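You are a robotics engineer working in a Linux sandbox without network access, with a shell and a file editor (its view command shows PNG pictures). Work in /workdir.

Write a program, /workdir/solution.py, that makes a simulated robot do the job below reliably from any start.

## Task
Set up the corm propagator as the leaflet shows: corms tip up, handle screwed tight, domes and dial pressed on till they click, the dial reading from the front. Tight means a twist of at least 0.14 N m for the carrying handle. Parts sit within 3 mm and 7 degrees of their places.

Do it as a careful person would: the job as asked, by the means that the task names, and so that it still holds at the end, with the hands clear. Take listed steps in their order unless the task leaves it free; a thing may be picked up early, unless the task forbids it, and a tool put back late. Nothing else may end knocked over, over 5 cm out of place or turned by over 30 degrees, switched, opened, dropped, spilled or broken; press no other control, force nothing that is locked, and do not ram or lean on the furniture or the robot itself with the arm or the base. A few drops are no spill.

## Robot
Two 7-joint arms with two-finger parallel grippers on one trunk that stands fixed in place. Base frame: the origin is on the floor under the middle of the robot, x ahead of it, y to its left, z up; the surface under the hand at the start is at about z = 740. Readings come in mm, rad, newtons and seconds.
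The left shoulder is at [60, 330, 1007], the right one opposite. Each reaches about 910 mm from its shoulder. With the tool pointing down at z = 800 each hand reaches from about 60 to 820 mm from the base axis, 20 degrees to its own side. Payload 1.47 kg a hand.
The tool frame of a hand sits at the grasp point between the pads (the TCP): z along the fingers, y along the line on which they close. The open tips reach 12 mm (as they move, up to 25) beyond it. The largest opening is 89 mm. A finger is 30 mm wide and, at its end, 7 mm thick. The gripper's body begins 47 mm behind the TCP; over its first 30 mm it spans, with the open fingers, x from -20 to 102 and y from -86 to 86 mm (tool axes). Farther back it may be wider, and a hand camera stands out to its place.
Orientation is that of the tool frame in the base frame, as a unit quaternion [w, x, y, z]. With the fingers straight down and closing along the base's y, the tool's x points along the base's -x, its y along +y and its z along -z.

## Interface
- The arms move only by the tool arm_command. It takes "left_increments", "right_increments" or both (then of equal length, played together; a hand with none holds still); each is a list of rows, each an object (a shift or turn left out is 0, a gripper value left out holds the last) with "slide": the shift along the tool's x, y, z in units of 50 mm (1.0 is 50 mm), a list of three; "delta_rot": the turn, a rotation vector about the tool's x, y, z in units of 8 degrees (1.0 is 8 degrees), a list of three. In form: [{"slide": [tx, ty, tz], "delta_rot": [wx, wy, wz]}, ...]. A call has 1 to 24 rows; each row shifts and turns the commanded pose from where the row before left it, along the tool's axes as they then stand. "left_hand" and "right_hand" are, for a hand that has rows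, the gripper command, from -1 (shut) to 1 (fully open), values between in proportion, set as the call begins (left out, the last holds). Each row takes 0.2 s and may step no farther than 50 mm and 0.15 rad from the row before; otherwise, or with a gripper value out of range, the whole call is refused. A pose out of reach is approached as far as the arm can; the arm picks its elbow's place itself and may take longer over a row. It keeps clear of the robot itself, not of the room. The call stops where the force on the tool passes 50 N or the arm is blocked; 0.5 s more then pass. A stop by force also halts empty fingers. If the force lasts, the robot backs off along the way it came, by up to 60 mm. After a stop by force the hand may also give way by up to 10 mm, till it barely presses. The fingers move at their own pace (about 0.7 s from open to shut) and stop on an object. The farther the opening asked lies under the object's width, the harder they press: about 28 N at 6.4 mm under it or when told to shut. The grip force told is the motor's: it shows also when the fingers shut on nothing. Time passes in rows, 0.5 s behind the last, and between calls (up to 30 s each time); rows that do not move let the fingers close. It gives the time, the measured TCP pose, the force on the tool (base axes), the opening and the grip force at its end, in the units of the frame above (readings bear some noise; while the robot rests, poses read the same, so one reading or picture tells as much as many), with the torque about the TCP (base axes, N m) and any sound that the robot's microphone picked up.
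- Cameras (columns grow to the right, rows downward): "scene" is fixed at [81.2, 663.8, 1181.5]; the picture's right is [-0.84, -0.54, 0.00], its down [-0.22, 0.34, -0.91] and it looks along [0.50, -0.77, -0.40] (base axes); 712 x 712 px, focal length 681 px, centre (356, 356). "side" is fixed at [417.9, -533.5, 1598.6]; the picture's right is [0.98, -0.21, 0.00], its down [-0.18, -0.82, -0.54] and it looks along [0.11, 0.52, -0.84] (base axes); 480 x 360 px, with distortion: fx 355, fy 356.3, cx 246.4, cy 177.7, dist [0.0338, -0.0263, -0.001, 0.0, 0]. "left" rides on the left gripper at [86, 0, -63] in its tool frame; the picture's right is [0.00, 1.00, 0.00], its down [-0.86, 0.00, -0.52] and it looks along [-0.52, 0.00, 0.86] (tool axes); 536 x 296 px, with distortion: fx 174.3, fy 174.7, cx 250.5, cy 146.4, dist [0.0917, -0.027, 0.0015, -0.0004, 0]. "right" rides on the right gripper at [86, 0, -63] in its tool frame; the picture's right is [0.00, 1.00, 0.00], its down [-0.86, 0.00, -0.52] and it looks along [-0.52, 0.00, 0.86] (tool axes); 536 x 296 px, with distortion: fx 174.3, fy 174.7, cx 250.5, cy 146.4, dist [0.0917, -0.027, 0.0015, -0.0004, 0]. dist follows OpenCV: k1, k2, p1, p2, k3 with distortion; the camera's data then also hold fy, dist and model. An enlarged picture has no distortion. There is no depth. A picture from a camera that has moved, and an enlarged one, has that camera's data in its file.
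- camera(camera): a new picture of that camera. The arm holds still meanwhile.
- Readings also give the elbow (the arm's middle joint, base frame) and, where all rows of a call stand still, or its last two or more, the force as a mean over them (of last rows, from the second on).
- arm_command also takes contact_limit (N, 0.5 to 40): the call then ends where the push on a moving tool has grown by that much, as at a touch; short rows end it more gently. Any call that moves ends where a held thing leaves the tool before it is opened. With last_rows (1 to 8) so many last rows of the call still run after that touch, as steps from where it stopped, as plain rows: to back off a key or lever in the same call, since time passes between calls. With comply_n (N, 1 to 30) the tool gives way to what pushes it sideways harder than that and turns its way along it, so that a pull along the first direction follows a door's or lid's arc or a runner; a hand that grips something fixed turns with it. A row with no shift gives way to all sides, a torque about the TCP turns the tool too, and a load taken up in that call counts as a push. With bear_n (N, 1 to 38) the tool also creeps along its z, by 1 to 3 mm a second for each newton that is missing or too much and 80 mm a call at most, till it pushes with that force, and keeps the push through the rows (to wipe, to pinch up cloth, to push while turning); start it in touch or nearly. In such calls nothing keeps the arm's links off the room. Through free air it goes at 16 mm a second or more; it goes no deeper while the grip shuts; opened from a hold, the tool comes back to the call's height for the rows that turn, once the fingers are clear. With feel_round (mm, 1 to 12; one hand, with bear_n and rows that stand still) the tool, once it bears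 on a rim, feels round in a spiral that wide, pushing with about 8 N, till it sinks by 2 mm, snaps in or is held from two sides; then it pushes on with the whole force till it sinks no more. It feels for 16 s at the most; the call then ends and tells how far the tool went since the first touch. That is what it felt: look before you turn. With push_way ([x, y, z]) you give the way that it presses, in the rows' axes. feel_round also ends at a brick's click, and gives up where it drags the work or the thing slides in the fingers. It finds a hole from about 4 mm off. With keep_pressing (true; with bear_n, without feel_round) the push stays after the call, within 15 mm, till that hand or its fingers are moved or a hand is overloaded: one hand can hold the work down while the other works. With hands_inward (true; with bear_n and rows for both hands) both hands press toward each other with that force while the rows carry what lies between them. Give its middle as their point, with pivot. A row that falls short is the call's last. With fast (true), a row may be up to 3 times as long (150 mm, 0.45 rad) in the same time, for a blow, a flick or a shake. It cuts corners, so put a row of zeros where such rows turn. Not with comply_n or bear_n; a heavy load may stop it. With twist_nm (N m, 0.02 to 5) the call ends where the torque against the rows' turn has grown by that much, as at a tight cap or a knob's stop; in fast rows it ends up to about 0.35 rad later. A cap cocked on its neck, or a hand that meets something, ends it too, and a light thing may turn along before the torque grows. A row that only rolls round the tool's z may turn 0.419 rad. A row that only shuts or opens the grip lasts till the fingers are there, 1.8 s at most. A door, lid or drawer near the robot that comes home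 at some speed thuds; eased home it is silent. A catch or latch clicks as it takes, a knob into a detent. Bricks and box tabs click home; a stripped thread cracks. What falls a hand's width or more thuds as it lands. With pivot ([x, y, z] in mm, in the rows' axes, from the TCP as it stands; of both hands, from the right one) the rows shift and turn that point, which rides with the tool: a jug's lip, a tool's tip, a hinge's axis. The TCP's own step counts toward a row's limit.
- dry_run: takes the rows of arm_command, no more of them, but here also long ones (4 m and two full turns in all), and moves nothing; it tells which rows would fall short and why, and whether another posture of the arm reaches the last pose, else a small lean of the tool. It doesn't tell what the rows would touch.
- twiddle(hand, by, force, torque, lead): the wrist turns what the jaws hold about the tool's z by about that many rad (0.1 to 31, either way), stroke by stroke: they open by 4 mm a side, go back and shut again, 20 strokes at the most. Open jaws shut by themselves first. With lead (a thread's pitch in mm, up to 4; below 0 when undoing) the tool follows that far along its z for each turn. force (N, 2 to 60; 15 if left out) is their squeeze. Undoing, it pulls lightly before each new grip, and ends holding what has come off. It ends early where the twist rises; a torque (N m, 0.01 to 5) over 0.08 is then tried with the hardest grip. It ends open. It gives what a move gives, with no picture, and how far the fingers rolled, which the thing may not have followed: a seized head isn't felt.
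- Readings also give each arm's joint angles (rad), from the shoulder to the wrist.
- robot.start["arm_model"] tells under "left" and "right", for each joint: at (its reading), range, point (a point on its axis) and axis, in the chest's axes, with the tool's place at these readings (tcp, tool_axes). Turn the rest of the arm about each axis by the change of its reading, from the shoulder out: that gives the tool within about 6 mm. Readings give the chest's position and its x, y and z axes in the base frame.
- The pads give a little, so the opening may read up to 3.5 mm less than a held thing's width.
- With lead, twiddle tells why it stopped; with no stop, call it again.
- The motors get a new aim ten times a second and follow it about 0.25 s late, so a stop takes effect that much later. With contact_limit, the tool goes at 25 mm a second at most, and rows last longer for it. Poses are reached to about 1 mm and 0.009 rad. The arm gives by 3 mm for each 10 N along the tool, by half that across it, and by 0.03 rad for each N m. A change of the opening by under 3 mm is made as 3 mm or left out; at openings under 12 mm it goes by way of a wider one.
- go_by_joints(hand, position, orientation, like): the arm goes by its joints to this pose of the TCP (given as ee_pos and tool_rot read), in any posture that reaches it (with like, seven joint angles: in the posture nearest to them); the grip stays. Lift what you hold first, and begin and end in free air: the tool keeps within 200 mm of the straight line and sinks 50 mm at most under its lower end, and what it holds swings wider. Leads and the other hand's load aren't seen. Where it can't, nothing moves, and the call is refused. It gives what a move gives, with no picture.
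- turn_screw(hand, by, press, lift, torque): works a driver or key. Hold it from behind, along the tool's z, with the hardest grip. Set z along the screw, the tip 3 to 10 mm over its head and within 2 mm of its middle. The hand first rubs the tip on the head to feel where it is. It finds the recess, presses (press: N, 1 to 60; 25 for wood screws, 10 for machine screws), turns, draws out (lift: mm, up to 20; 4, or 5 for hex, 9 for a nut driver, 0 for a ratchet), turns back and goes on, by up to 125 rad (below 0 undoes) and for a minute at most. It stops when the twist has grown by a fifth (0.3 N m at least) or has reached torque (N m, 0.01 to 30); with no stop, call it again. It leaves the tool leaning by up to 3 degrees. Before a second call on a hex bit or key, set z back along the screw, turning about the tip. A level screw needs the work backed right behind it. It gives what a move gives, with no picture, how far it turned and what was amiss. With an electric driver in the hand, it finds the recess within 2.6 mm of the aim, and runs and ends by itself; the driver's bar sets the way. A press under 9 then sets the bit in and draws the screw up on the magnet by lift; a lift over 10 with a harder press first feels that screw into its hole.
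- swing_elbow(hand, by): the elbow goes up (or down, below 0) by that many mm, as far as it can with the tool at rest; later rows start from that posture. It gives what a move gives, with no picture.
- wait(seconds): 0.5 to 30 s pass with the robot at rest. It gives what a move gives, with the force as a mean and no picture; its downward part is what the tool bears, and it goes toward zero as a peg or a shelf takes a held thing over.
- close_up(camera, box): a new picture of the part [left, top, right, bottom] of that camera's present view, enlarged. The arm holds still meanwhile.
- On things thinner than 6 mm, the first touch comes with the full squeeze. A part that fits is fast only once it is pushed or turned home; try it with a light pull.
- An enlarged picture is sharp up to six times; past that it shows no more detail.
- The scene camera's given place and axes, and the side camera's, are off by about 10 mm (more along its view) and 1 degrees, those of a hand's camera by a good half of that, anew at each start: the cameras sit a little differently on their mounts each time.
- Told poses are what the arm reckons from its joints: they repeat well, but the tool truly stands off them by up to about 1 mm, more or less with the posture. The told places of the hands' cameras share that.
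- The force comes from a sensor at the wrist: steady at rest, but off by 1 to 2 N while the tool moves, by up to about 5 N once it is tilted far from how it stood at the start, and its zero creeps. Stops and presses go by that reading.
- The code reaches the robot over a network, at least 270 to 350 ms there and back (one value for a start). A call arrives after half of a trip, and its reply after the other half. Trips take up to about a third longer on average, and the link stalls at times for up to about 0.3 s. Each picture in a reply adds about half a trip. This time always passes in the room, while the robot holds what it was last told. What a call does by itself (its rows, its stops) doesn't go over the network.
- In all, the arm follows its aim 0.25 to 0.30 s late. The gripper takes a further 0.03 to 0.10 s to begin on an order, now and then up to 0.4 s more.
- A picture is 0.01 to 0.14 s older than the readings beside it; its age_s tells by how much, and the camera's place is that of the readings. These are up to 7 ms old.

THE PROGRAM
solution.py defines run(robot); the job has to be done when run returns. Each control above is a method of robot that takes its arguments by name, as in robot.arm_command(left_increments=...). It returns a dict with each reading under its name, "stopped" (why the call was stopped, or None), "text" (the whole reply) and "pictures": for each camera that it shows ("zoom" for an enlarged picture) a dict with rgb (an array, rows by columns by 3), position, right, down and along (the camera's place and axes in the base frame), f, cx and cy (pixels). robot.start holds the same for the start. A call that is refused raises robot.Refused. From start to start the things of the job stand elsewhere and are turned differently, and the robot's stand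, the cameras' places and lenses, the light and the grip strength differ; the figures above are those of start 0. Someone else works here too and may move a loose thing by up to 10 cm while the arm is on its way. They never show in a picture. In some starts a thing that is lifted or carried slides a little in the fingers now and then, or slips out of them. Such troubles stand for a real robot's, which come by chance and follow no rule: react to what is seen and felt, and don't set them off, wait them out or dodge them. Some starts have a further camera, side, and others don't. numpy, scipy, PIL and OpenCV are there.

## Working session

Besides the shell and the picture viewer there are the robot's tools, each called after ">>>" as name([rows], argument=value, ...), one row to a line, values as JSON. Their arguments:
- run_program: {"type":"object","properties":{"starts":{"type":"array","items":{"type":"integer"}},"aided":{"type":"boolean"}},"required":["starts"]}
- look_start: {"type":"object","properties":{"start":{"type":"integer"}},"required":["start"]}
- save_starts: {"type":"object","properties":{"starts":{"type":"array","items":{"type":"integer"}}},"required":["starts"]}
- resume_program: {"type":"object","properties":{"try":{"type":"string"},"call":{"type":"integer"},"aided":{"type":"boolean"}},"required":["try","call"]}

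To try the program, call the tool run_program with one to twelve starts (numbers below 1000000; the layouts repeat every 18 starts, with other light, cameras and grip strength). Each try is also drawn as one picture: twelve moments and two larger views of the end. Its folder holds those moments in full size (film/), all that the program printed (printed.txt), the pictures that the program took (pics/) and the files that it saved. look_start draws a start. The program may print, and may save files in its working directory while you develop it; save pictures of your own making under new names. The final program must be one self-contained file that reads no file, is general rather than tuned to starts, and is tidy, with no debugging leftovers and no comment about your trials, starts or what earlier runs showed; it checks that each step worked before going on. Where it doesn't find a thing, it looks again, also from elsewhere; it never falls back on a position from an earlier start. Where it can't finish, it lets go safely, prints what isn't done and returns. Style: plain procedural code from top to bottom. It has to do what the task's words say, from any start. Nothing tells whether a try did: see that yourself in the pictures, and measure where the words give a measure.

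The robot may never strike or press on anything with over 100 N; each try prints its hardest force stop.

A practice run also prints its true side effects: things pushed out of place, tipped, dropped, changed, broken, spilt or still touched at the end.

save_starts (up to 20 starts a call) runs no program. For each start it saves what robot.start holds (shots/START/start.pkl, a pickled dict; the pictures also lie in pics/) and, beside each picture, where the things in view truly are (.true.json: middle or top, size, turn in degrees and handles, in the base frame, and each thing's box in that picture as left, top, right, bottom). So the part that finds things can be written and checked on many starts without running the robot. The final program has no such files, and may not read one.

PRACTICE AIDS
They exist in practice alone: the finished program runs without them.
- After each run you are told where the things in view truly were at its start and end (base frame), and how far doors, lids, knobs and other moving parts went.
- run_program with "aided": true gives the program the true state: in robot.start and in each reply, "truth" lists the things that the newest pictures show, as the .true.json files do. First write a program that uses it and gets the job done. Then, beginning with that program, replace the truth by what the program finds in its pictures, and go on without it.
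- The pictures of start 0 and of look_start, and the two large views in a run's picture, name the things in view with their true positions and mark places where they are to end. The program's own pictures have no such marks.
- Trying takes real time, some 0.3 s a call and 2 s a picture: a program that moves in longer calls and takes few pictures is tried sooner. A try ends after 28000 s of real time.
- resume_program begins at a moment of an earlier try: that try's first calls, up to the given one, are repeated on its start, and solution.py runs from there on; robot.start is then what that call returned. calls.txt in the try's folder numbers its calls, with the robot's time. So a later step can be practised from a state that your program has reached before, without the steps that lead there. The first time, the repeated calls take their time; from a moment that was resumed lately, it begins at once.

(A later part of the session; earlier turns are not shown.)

View /workdir/v/l1.png

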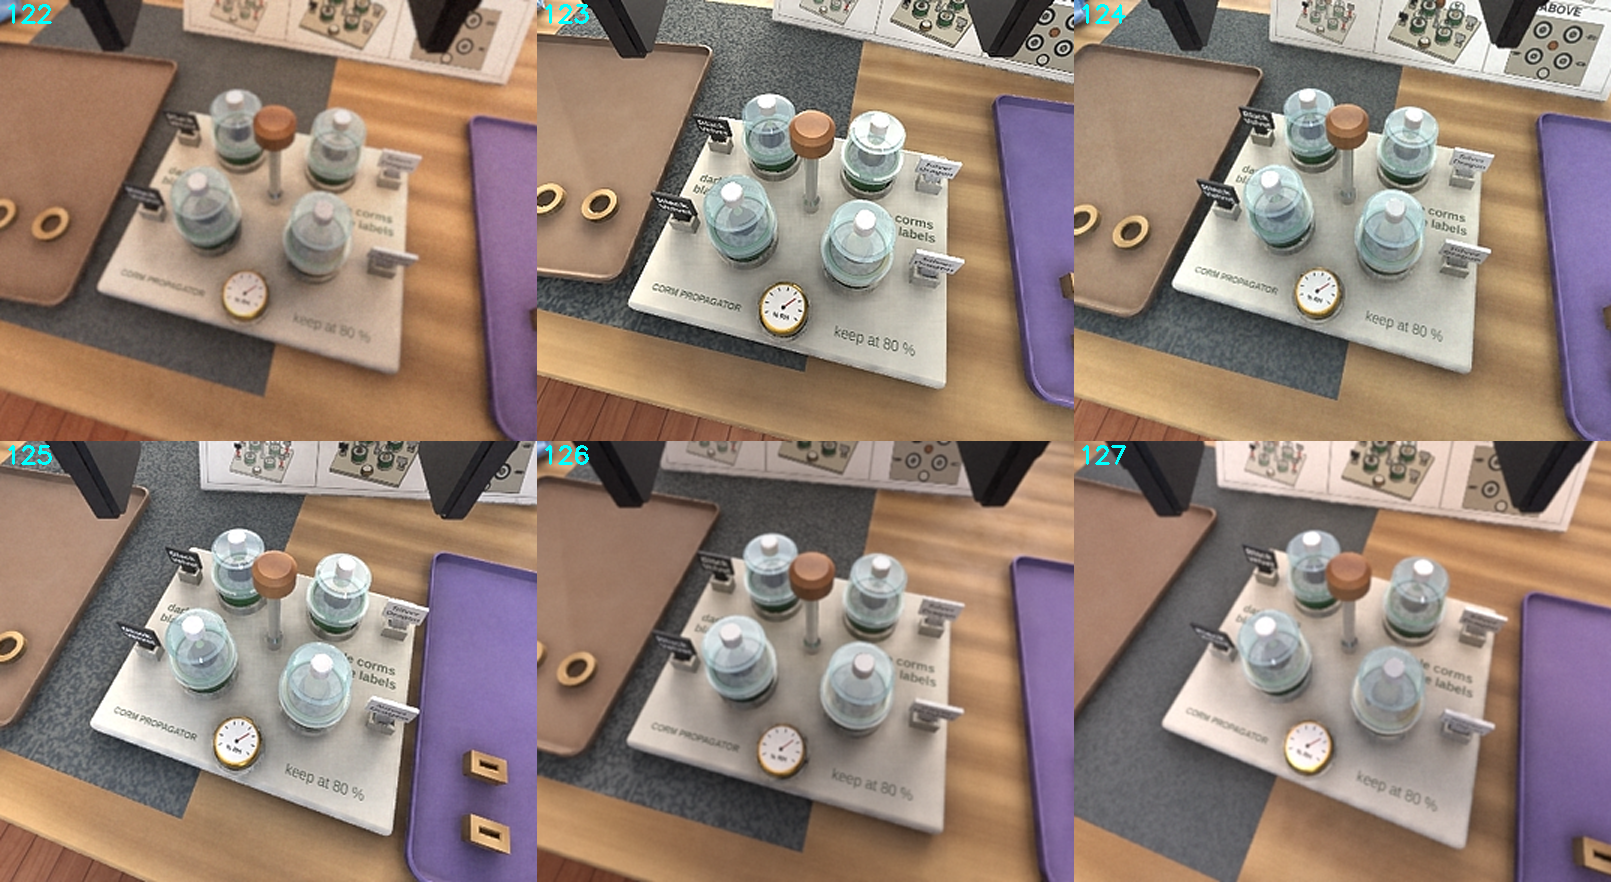

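View /workdir/v/l2.png

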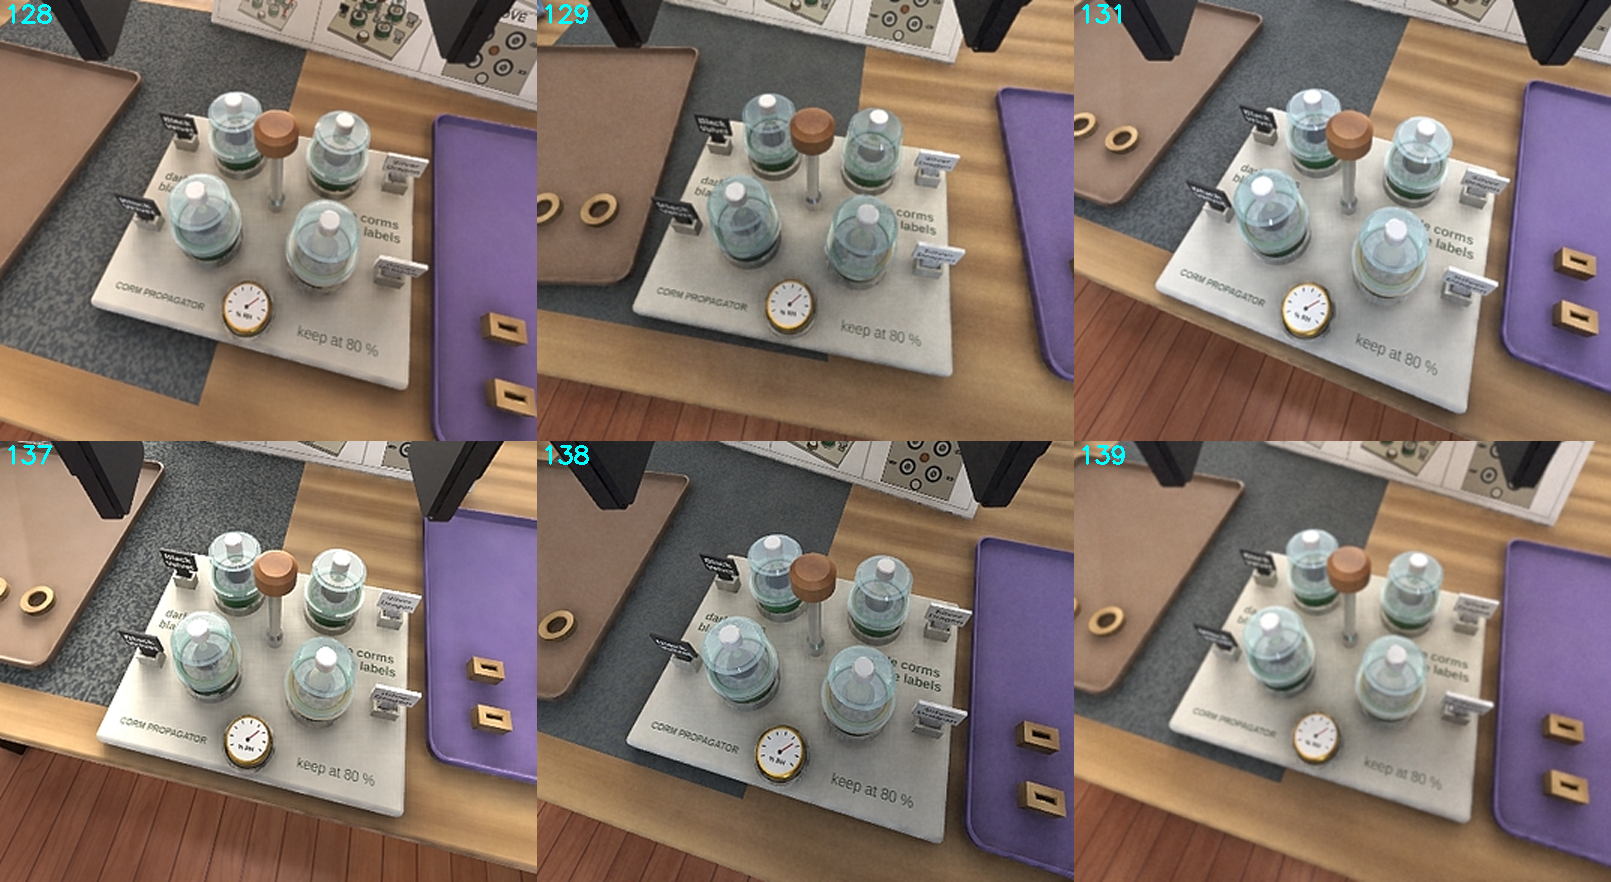

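View /workdir/runs/077_start129/film.png

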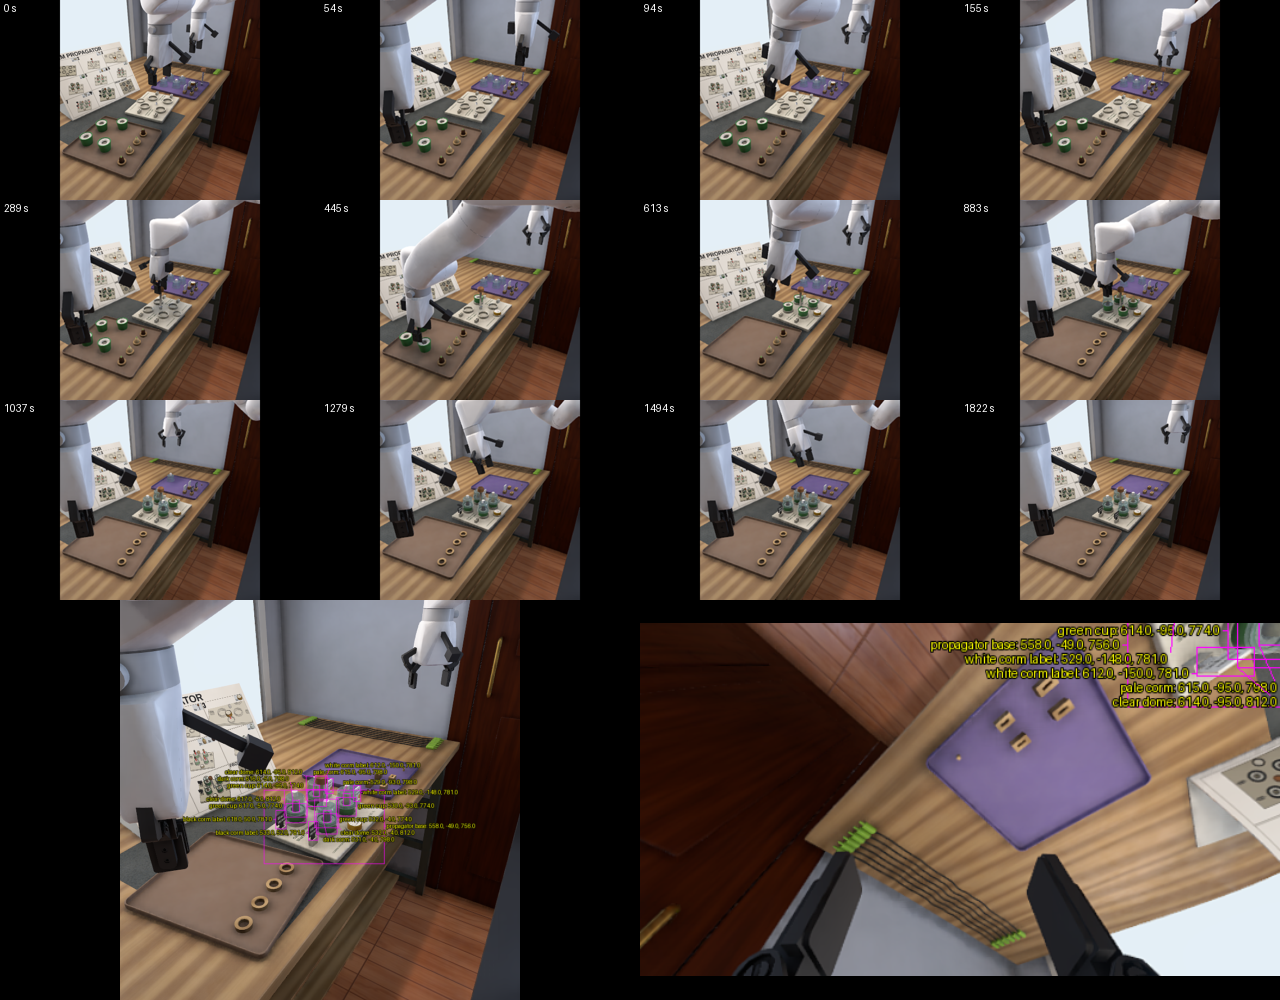

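```bash
cd /workdir && cat pm.py | head -40; head -5 runs/077_start129/calls.txt; awk 'NR>=520' runs/077_start129/calls.txt | cut -c1-150 | head -320
```

```text
import sys,glob,cv2,numpy as np
run=sys.argv[1]; first,count,cols=map(int,sys.argv[2:5]); scale=float(sys.argv[5])
calls=[int(l.split()[0]) for l in open(f'runs/{run}/calls.txt') if l[0].isdigit() and 'close_up' in l]
pics=sorted(glob.glob(f'runs/{run}/pics/*_zoom.png'),key=lambda f:int(f.split('/')[-1].split('_')[0]))
sel=[(c,p) for c,p in zip(calls,pics) if c>=first][:count]
ims=[]
for c,p in sel:
    i=cv2.imread(p)[::-1,::-1].copy(); i=cv2.resize(i,None,fx=scale,fy=scale,interpolation=cv2.INTER_CUBIC); cv2.putText(i,str(c),(4,18),0,0.6,(255,255,0),2); ims.append(i)
print(sel)
h=max(i.shape[0] for i in ims); w=max(i.shape[1] for i in ims); rows=(len(ims)+cols-1)//cols
M=np.zeros((rows*h,cols*w,3),np.uint8)
for k,i in enumerate(ims):
    r,c=divmod(k,cols); M[r*h:r*h+i.shape[0],c*w:c*w+i.shape[1]]=i
cv2.imwrite('v/s.png',M)
1 2.2 s go_by_joints
2 5.9 s arm_command
3 9.6 s arm_command
4 16.2 s go_by_joints
5 19.1 s arm_command
520 1164.8 s close_up
521 1167.9 s go_by_joints
522 1169.5 s arm_command
523 1172.0 s arm_command
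524 1172.4 s close_up
525 1176.0 s arm_command
526 1177.5 s arm_command
527 1179.0 s arm_command
528 1180.5 s arm_command
529 1182.0 s arm_command
530 1184.9 s arm_command
531 1186.7 s arm_command
532 1188.4 s arm_command
533 1190.5 s arm_command
534 1192.5 s arm_command
535 1196.4 s arm_command
536 1198.4 s arm_command
537 1198.7 s close_up
538 1200.2 s close_up
539 1202.3 s arm_command
540 1204.0 s arm_command
541 1205.5 s arm_command
542 1207.0 s arm_command
543 1208.5 s arm_command
544 1213.4 s arm_command
545 1214.9 s arm_command
546 1216.6 s arm_command
547 1218.7 s arm_command
548 1219.1 s close_up
549 1222.5 s arm_command
550 1225.0 s go_by_joints
551 1226.6 s arm_command
552 1226.9 s close_up
553 1229.9 s go_by_joints
554 1231.4 s arm_command
555 1233.9 s arm_command
556 1234.3 s close_up
557 1238.0 s arm_command
558 1239.7 s arm_command
559 1241.2 s arm_command
560 1242.7 s arm_command
561 1245.6 s arm_command
562 1247.5 s arm_command
563 1249.1 s arm_command
564 1251.3 s arm_command
565 1253.6 s arm_command
566 1259.3 s arm_command
567 1260.8 s arm_command
568 1262.3 s arm_command
569 1264.4 s arm_command
570 1266.1 s arm_command
571 1268.8 s go_by_joints
572 1270.3 s arm_command
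573 1271.9 s arm_command
574 1272.2 s close_up
575 1275.6 s go_by_joints
576 1277.1 s arm_command
577 1278.7 s arm_command
578 1279.0 s close_up
579 1280.6 s arm_command
580 1282.5 s go_by_joints
581 1284.0 s arm_command
582 1285.8 s arm_command
583 1286.2 s close_up
584 1288.2 s arm_command
585 1291.0 s go_by_joints
586 1292.5 s arm_command
587 1294.3 s arm_command
588 1294.7 s close_up
589 1315.4 s arm_command
590 1318.1 s go_by_joints
591 1319.7 s arm_command
592 1321.2 s arm_command
593 1321.6 s close_up
594 1323.3 s arm_command
595 1325.1 s go_by_joints
596 1326.6 s arm_command
597 1328.3 s arm_command
598 1328.7 s close_up
599 1330.6 s arm_command
600 1333.4 s go_by_joints
601 1334.9 s arm_command
602 1336.7 s arm_command
603 1337.0 s close_up
604 1343.8 s arm_command
605 1346.8 s go_by_joints
606 1348.6 s arm_command
607 1351.4 s arm_command
608 1352.9 s arm_command
609 1356.3 s arm_command
610 1357.8 s arm_command
611 1359.5 s arm_command
612 1361.1 s arm_command
613 1363.2 s arm_command
614 1366.0 s arm_command
615 1370.5 s go_by_joints
616 1372.1 s arm_command
617 1373.5 s arm_command
618 1373.9 s close_up
619 1375.6 s arm_command
620 1377.4 s go_by_joints
621 1379.0 s arm_command
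622 1380.8 s arm_command
623 1381.2 s close_up
624 1383.1 s arm_command
625 1385.8 s go_by_joints
626 1387.3 s arm_command
627 1389.1 s arm_command
628 1389.4 s close_up
629 1407.3 s arm_command
630 1410.1 s go_by_joints
631 1411.6 s arm_command
632 1413.1 s arm_command
633 1413.4 s close_up
634 1415.0 s arm_command
635 1417.0 s go_by_joints
636 1418.5 s arm_command
637 1420.2 s arm_command
638 1420.6 s close_up
639 1422.5 s arm_command
640 1425.4 s go_by_joints
641 1426.9 s arm_command
642 1428.6 s arm_command
643 1429.0 s close_up
644 1435.5 s arm_command
645 1438.2 s go_by_joints
646 1439.7 s arm_command
647 1442.4 s arm_command
648 1444.0 s arm_command
649 1445.5 s arm_command
650 1446.9 s arm_command
651 1448.6 s arm_command
652 1450.3 s arm_command
653 1452.8 s arm_command
654 1455.6 s arm_command
655 1456.0 s close_up
656 1458.3 s arm_command
657 1459.8 s arm_command
658 1460.2 s close_up
659 1462.0 s arm_command
660 1464.8 s go_by_joints
661 1466.4 s arm_command
662 1468.1 s arm_command
663 1468.5 s close_up
664 1486.6 s arm_command
665 1489.4 s go_by_joints
666 1490.8 s arm_command
667 1492.4 s arm_command
668 1492.8 s close_up
669 1494.5 s arm_command
670 1496.3 s go_by_joints
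671 1497.9 s arm_command
672 1499.6 s arm_command
673 1499.9 s close_up
674 1501.9 s arm_command
675 1504.7 s go_by_joints
676 1506.2 s arm_command
677 1507.8 s arm_command
678 1508.2 s close_up
679 1515.4 s arm_command
680 1518.3 s go_by_joints
681 1520.1 s arm_command
682 1522.8 s arm_command
683 1524.3 s arm_command
684 1525.8 s arm_command
685 1529.3 s arm_command
686 1531.0 s arm_command
687 1532.8 s arm_command
688 1534.9 s arm_command
689 1539.0 s arm_command
690 1544.7 s arm_command
691 1549.1 s arm_command
692 1550.6 s arm_command
693 1552.7 s arm_command
694 1555.4 s arm_command
695 1557.6 s go_by_joints
696 1559.2 s arm_command
697 1560.7 s arm_command
698 1561.1 s close_up
699 1562.8 s arm_command
700 1564.8 s go_by_joints
701 1566.3 s arm_command
702 1568.1 s arm_command
703 1568.5 s close_up
704 1570.4 s arm_command
705 1573.2 s go_by_joints
706 1574.9 s arm_command
707 1576.5 s arm_command
708 1578.1 s arm_command
709 1578.5 s close_up
710 1594.0 s arm_command
711 1596.7 s go_by_joints
712 1598.3 s arm_command
713 1599.9 s arm_command
714 1600.3 s close_up
715 1601.9 s arm_command
716 1603.9 s go_by_joints
717 1605.5 s arm_command
718 1607.1 s arm_command
719 1607.5 s close_up
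720 1609.3 s arm_command
721 1612.2 s go_by_joints
722 1613.8 s arm_command
723 1615.6 s arm_command
724 1615.9 s close_up
725 1621.4 s arm_command
726 1623.5 s arm_command
727 1626.1 s arm_command
728 1627.6 s arm_command
729 1629.1 s arm_command
730 1632.5 s arm_command
731 1634.1 s arm_command
732 1635.7 s arm_command
733 1637.5 s arm_command
734 1639.6 s arm_command
735 1642.7 s arm_command
736 1648.5 s arm_command
737 1650.2 s arm_command
738 1653.8 s arm_command
739 1656.0 s arm_command
740 1658.7 s go_by_joints
741 1661.0 s arm_command
742 1662.5 s arm_command
743 1662.8 s close_up
744 1665.9 s arm_command
745 1667.4 s arm_command
746 1667.8 s close_up
747 1670.8 s go_by_joints
748 1672.3 s arm_command
749 1672.7 s close_up
750 1680.3 s go_by_joints
751 1681.8 s arm_command
752 1683.7 s arm_command
753 1685.1 s arm_command
754 1686.7 s arm_command
755 1688.2 s arm_command
756 1689.7 s arm_command
757 1693.2 s arm_command
758 1694.9 s arm_command
759 1696.6 s arm_command
760 1699.1 s arm_command
761 1701.2 s arm_command
762 1704.9 s arm_command
763 1707.6 s arm_command
764 1713.2 s go_by_joints
765 1714.7 s arm_command
766 1716.8 s arm_command
767 1721.1 s arm_command
768 1728.4 s arm_command
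769 1728.7 s close_up
770 1730.2 s close_up
771 1732.3 s arm_command
772 1734.1 s arm_command
773 1735.6 s arm_command
774 1739.3 s arm_command
775 1742.3 s arm_command
776 1743.8 s arm_command
777 1745.5 s arm_command
778 1747.6 s arm_command
779 1747.9 s close_up
780 1750.9 s arm_command
781 1757.2 s go_by_joints
782 1758.7 s arm_command
783 1761.5 s arm_command
784 1763.3 s arm_command
785 1763.7 s close_up
786 1766.6 s go_by_joints
787 1768.7 s arm_command
788 1771.2 s arm_command
789 1771.6 s close_up
790 1775.0 s arm_command
791 1776.5 s arm_command
792 1779.3 s arm_command
793 1781.5 s arm_command
794 1783.2 s arm_command
795 1785.3 s arm_command
796 1786.9 s arm_command
797 1789.8 s arm_command
798 1791.8 s arm_command
799 1792.1 s close_up
800 1793.5 s close_up
801 1795.7 s arm_command
802 1797.3 s arm_command
803 1801.9 s arm_command
804 1803.3 s arm_command
805 1805.1 s arm_command
806 1807.1 s arm_command
807 1807.5 s close_up
808 1810.8 s arm_command
809 1813.6 s go_by_joints
810 1815.2 s arm_command
811 1815.5 s close_up
812 1820.5 s go_by_joints
813 1822.0 s arm_command
```

```bash
cd /workdir && ls runs/077_start129/pics | grep png | tr '\n' ' '; grep -n "^def " solution.py | tail -60
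```

```text
000_left.png 000_right.png 000_scene.png 000_side.png 011_zoom.png 015_zoom.png 016_zoom.png 020_zoom.png 025_zoom.png 032_zoom.png 036_zoom.png 037_zoom.png 041_zoom.png 046_zoom.png 050_zoom.png 057_zoom.png 065_zoom.png 080_zoom.png 083_zoom.png 087_zoom.png 101_zoom.png 102_zoom.png 122_zoom.png 126_zoom.png 129_zoom.png 144_zoom.png 145_zoom.png 158_zoom.png 164_zoom.png 171_zoom.png 183_zoom.png 184_zoom.png 194_zoom.png 200_zoom.png 204_zoom.png 216_zoom.png 217_zoom.png 225_zoom.png 230_zoom.png 234_zoom.png 248_zoom.png 249_zoom.png 257_zoom.png 262_zoom.png 266_zoom.png 278_zoom.png 279_zoom.png 287_zoom.png 293_zoom.png 296_zoom.png 311_zoom.png 312_zoom.png 321_zoom.png 325_zoom.png 331_zoom.png 342_zoom.png 343_zoom.png 352_zoom.png 358_zoom.png 361_zoom.png 372_zoom.png 373_zoom.png 381_zoom.png 385_zoom.png 389_zoom.png 402_zoom.png 403_zoom.png 410_zoom.png 417_zoom.png 420_zoom.png 431_zoom.png 432_zoom.png 442_zoom.png 446_zoom.png 449_zoom.png 461_zoom.png 462_zoom.png 472_zoom.png 476_zoom.png 479_zoom.png 492_zoom.png 493_zoom.png 504_zoom.png 508_zoom.png 513_zoom.png 523_zoom.png 524_zoom.png 535_zoom.png 540_zoom.png 544_zoom.png 557_zoom.png 558_zoom.png 570_zoom.png 574_zoom.png 578_zoom.png 591_zoom.png 592_zoom.png 603_zoom.png 607_zoom.png 611_zoom.png 629_zoom.png 634_zoom.png 639_zoom.png 644_zoom.png 649_zoom.png 654_zoom.png 659_zoom.png 675_zoom.png 680_zoom.png 685_zoom.png 690_zoom.png 696_zoom.png 701_zoom.png 713_zoom.png 716_zoom.png 721_zoom.png 726_zoom.png 732_zoom.png 737_zoom.png 757_zoom.png 762_zoom.png 769_zoom.png 774_zoom.png 779_zoom.png 784_zoom.png 804_zoom.png 807_zoom.png 810_zoom.png 830_zoom.png 831_zoom.png 841_zoom.png 847_zoom.png 851_zoom.png 861_zoom.png 862_zoom.png 869_zoom.png 873_zoom.png 1065:def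 calibrate(hand):
1097:def find_tray(name):
1112:def left_to_seat(tray_name):
1116:def survey(tray_name, viewpoint):
1141:def find_base(hand):
1156:def base_at(middle, yaw):
1161:def way_home():
1185:def slot_grip(pose, slot, flip, tilt):
1191:def drag_base(way):
1228:def set_base(leeway):
1238:def see_base(hand, spot):
1257:def extent(part, margin):
1262:def holding(hand):
1266:def turn_between(part, goal):
1272:def see_part(hand, part, others):
1287:def grasp(hand, part, p, width, spare=0):
1307:def let_go(hand):
1312:def lift(hand):
1325:def pick(hand, part, yaw, tilt):
1347:def upright_tilt(hand):
1353:def carry(hand, p, yaw, tilt):
1358:def lower(hand, goal, height, limit):
1365:def lay_on_tray(hand):
1379:def put_down(hand):
1385:def see_held(hand, view, trust):
1414:def see_seat(hand, view, seat):
1427:def screw_in(hand, goal):
1439:def tighten(hand):
1448:def push_home(hand, goal):
1467:def hover_over(hand, seat, height, yaw, tilt):
1479:def insert(hand, seat, yaw):
1506:def stands_straight(part, goal):
1510:def is_sunk(part, seat):
1517:def in_seat(hand, seat):
1534:def known():
1542:def hand_for(spot):
1546:def look_round(hand, spot, size):
1556:def see_stray(hand, guess):
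1569:def apart_from(part, others):
1573:def find_stray(name, spot):
1597:def pinch(points, tips, yaw, tilt):
1607:def ways_to_hold(part):
1650:def room_for(grip, things):
1660:def alike(grip, other):
1664:def plan_stray(part, goal, hands):
1695:def seize(grip):
1706:def hand_over(giver, goal):
1729:def recover(part, seat):
1745:def seats():
1755:def tray_of(name):
1759:def standing(name, viewpoint):
1765:def all_on_tray(name):
1769:def fetch(seat):
1781:def sits_well(hand, seat):
1789:def check_corms():
1804:def fit_part(seat):
1837:def look_things_over():
1849:def build(todo):
1869:def clear_hands():
1879:def run(robot):
```

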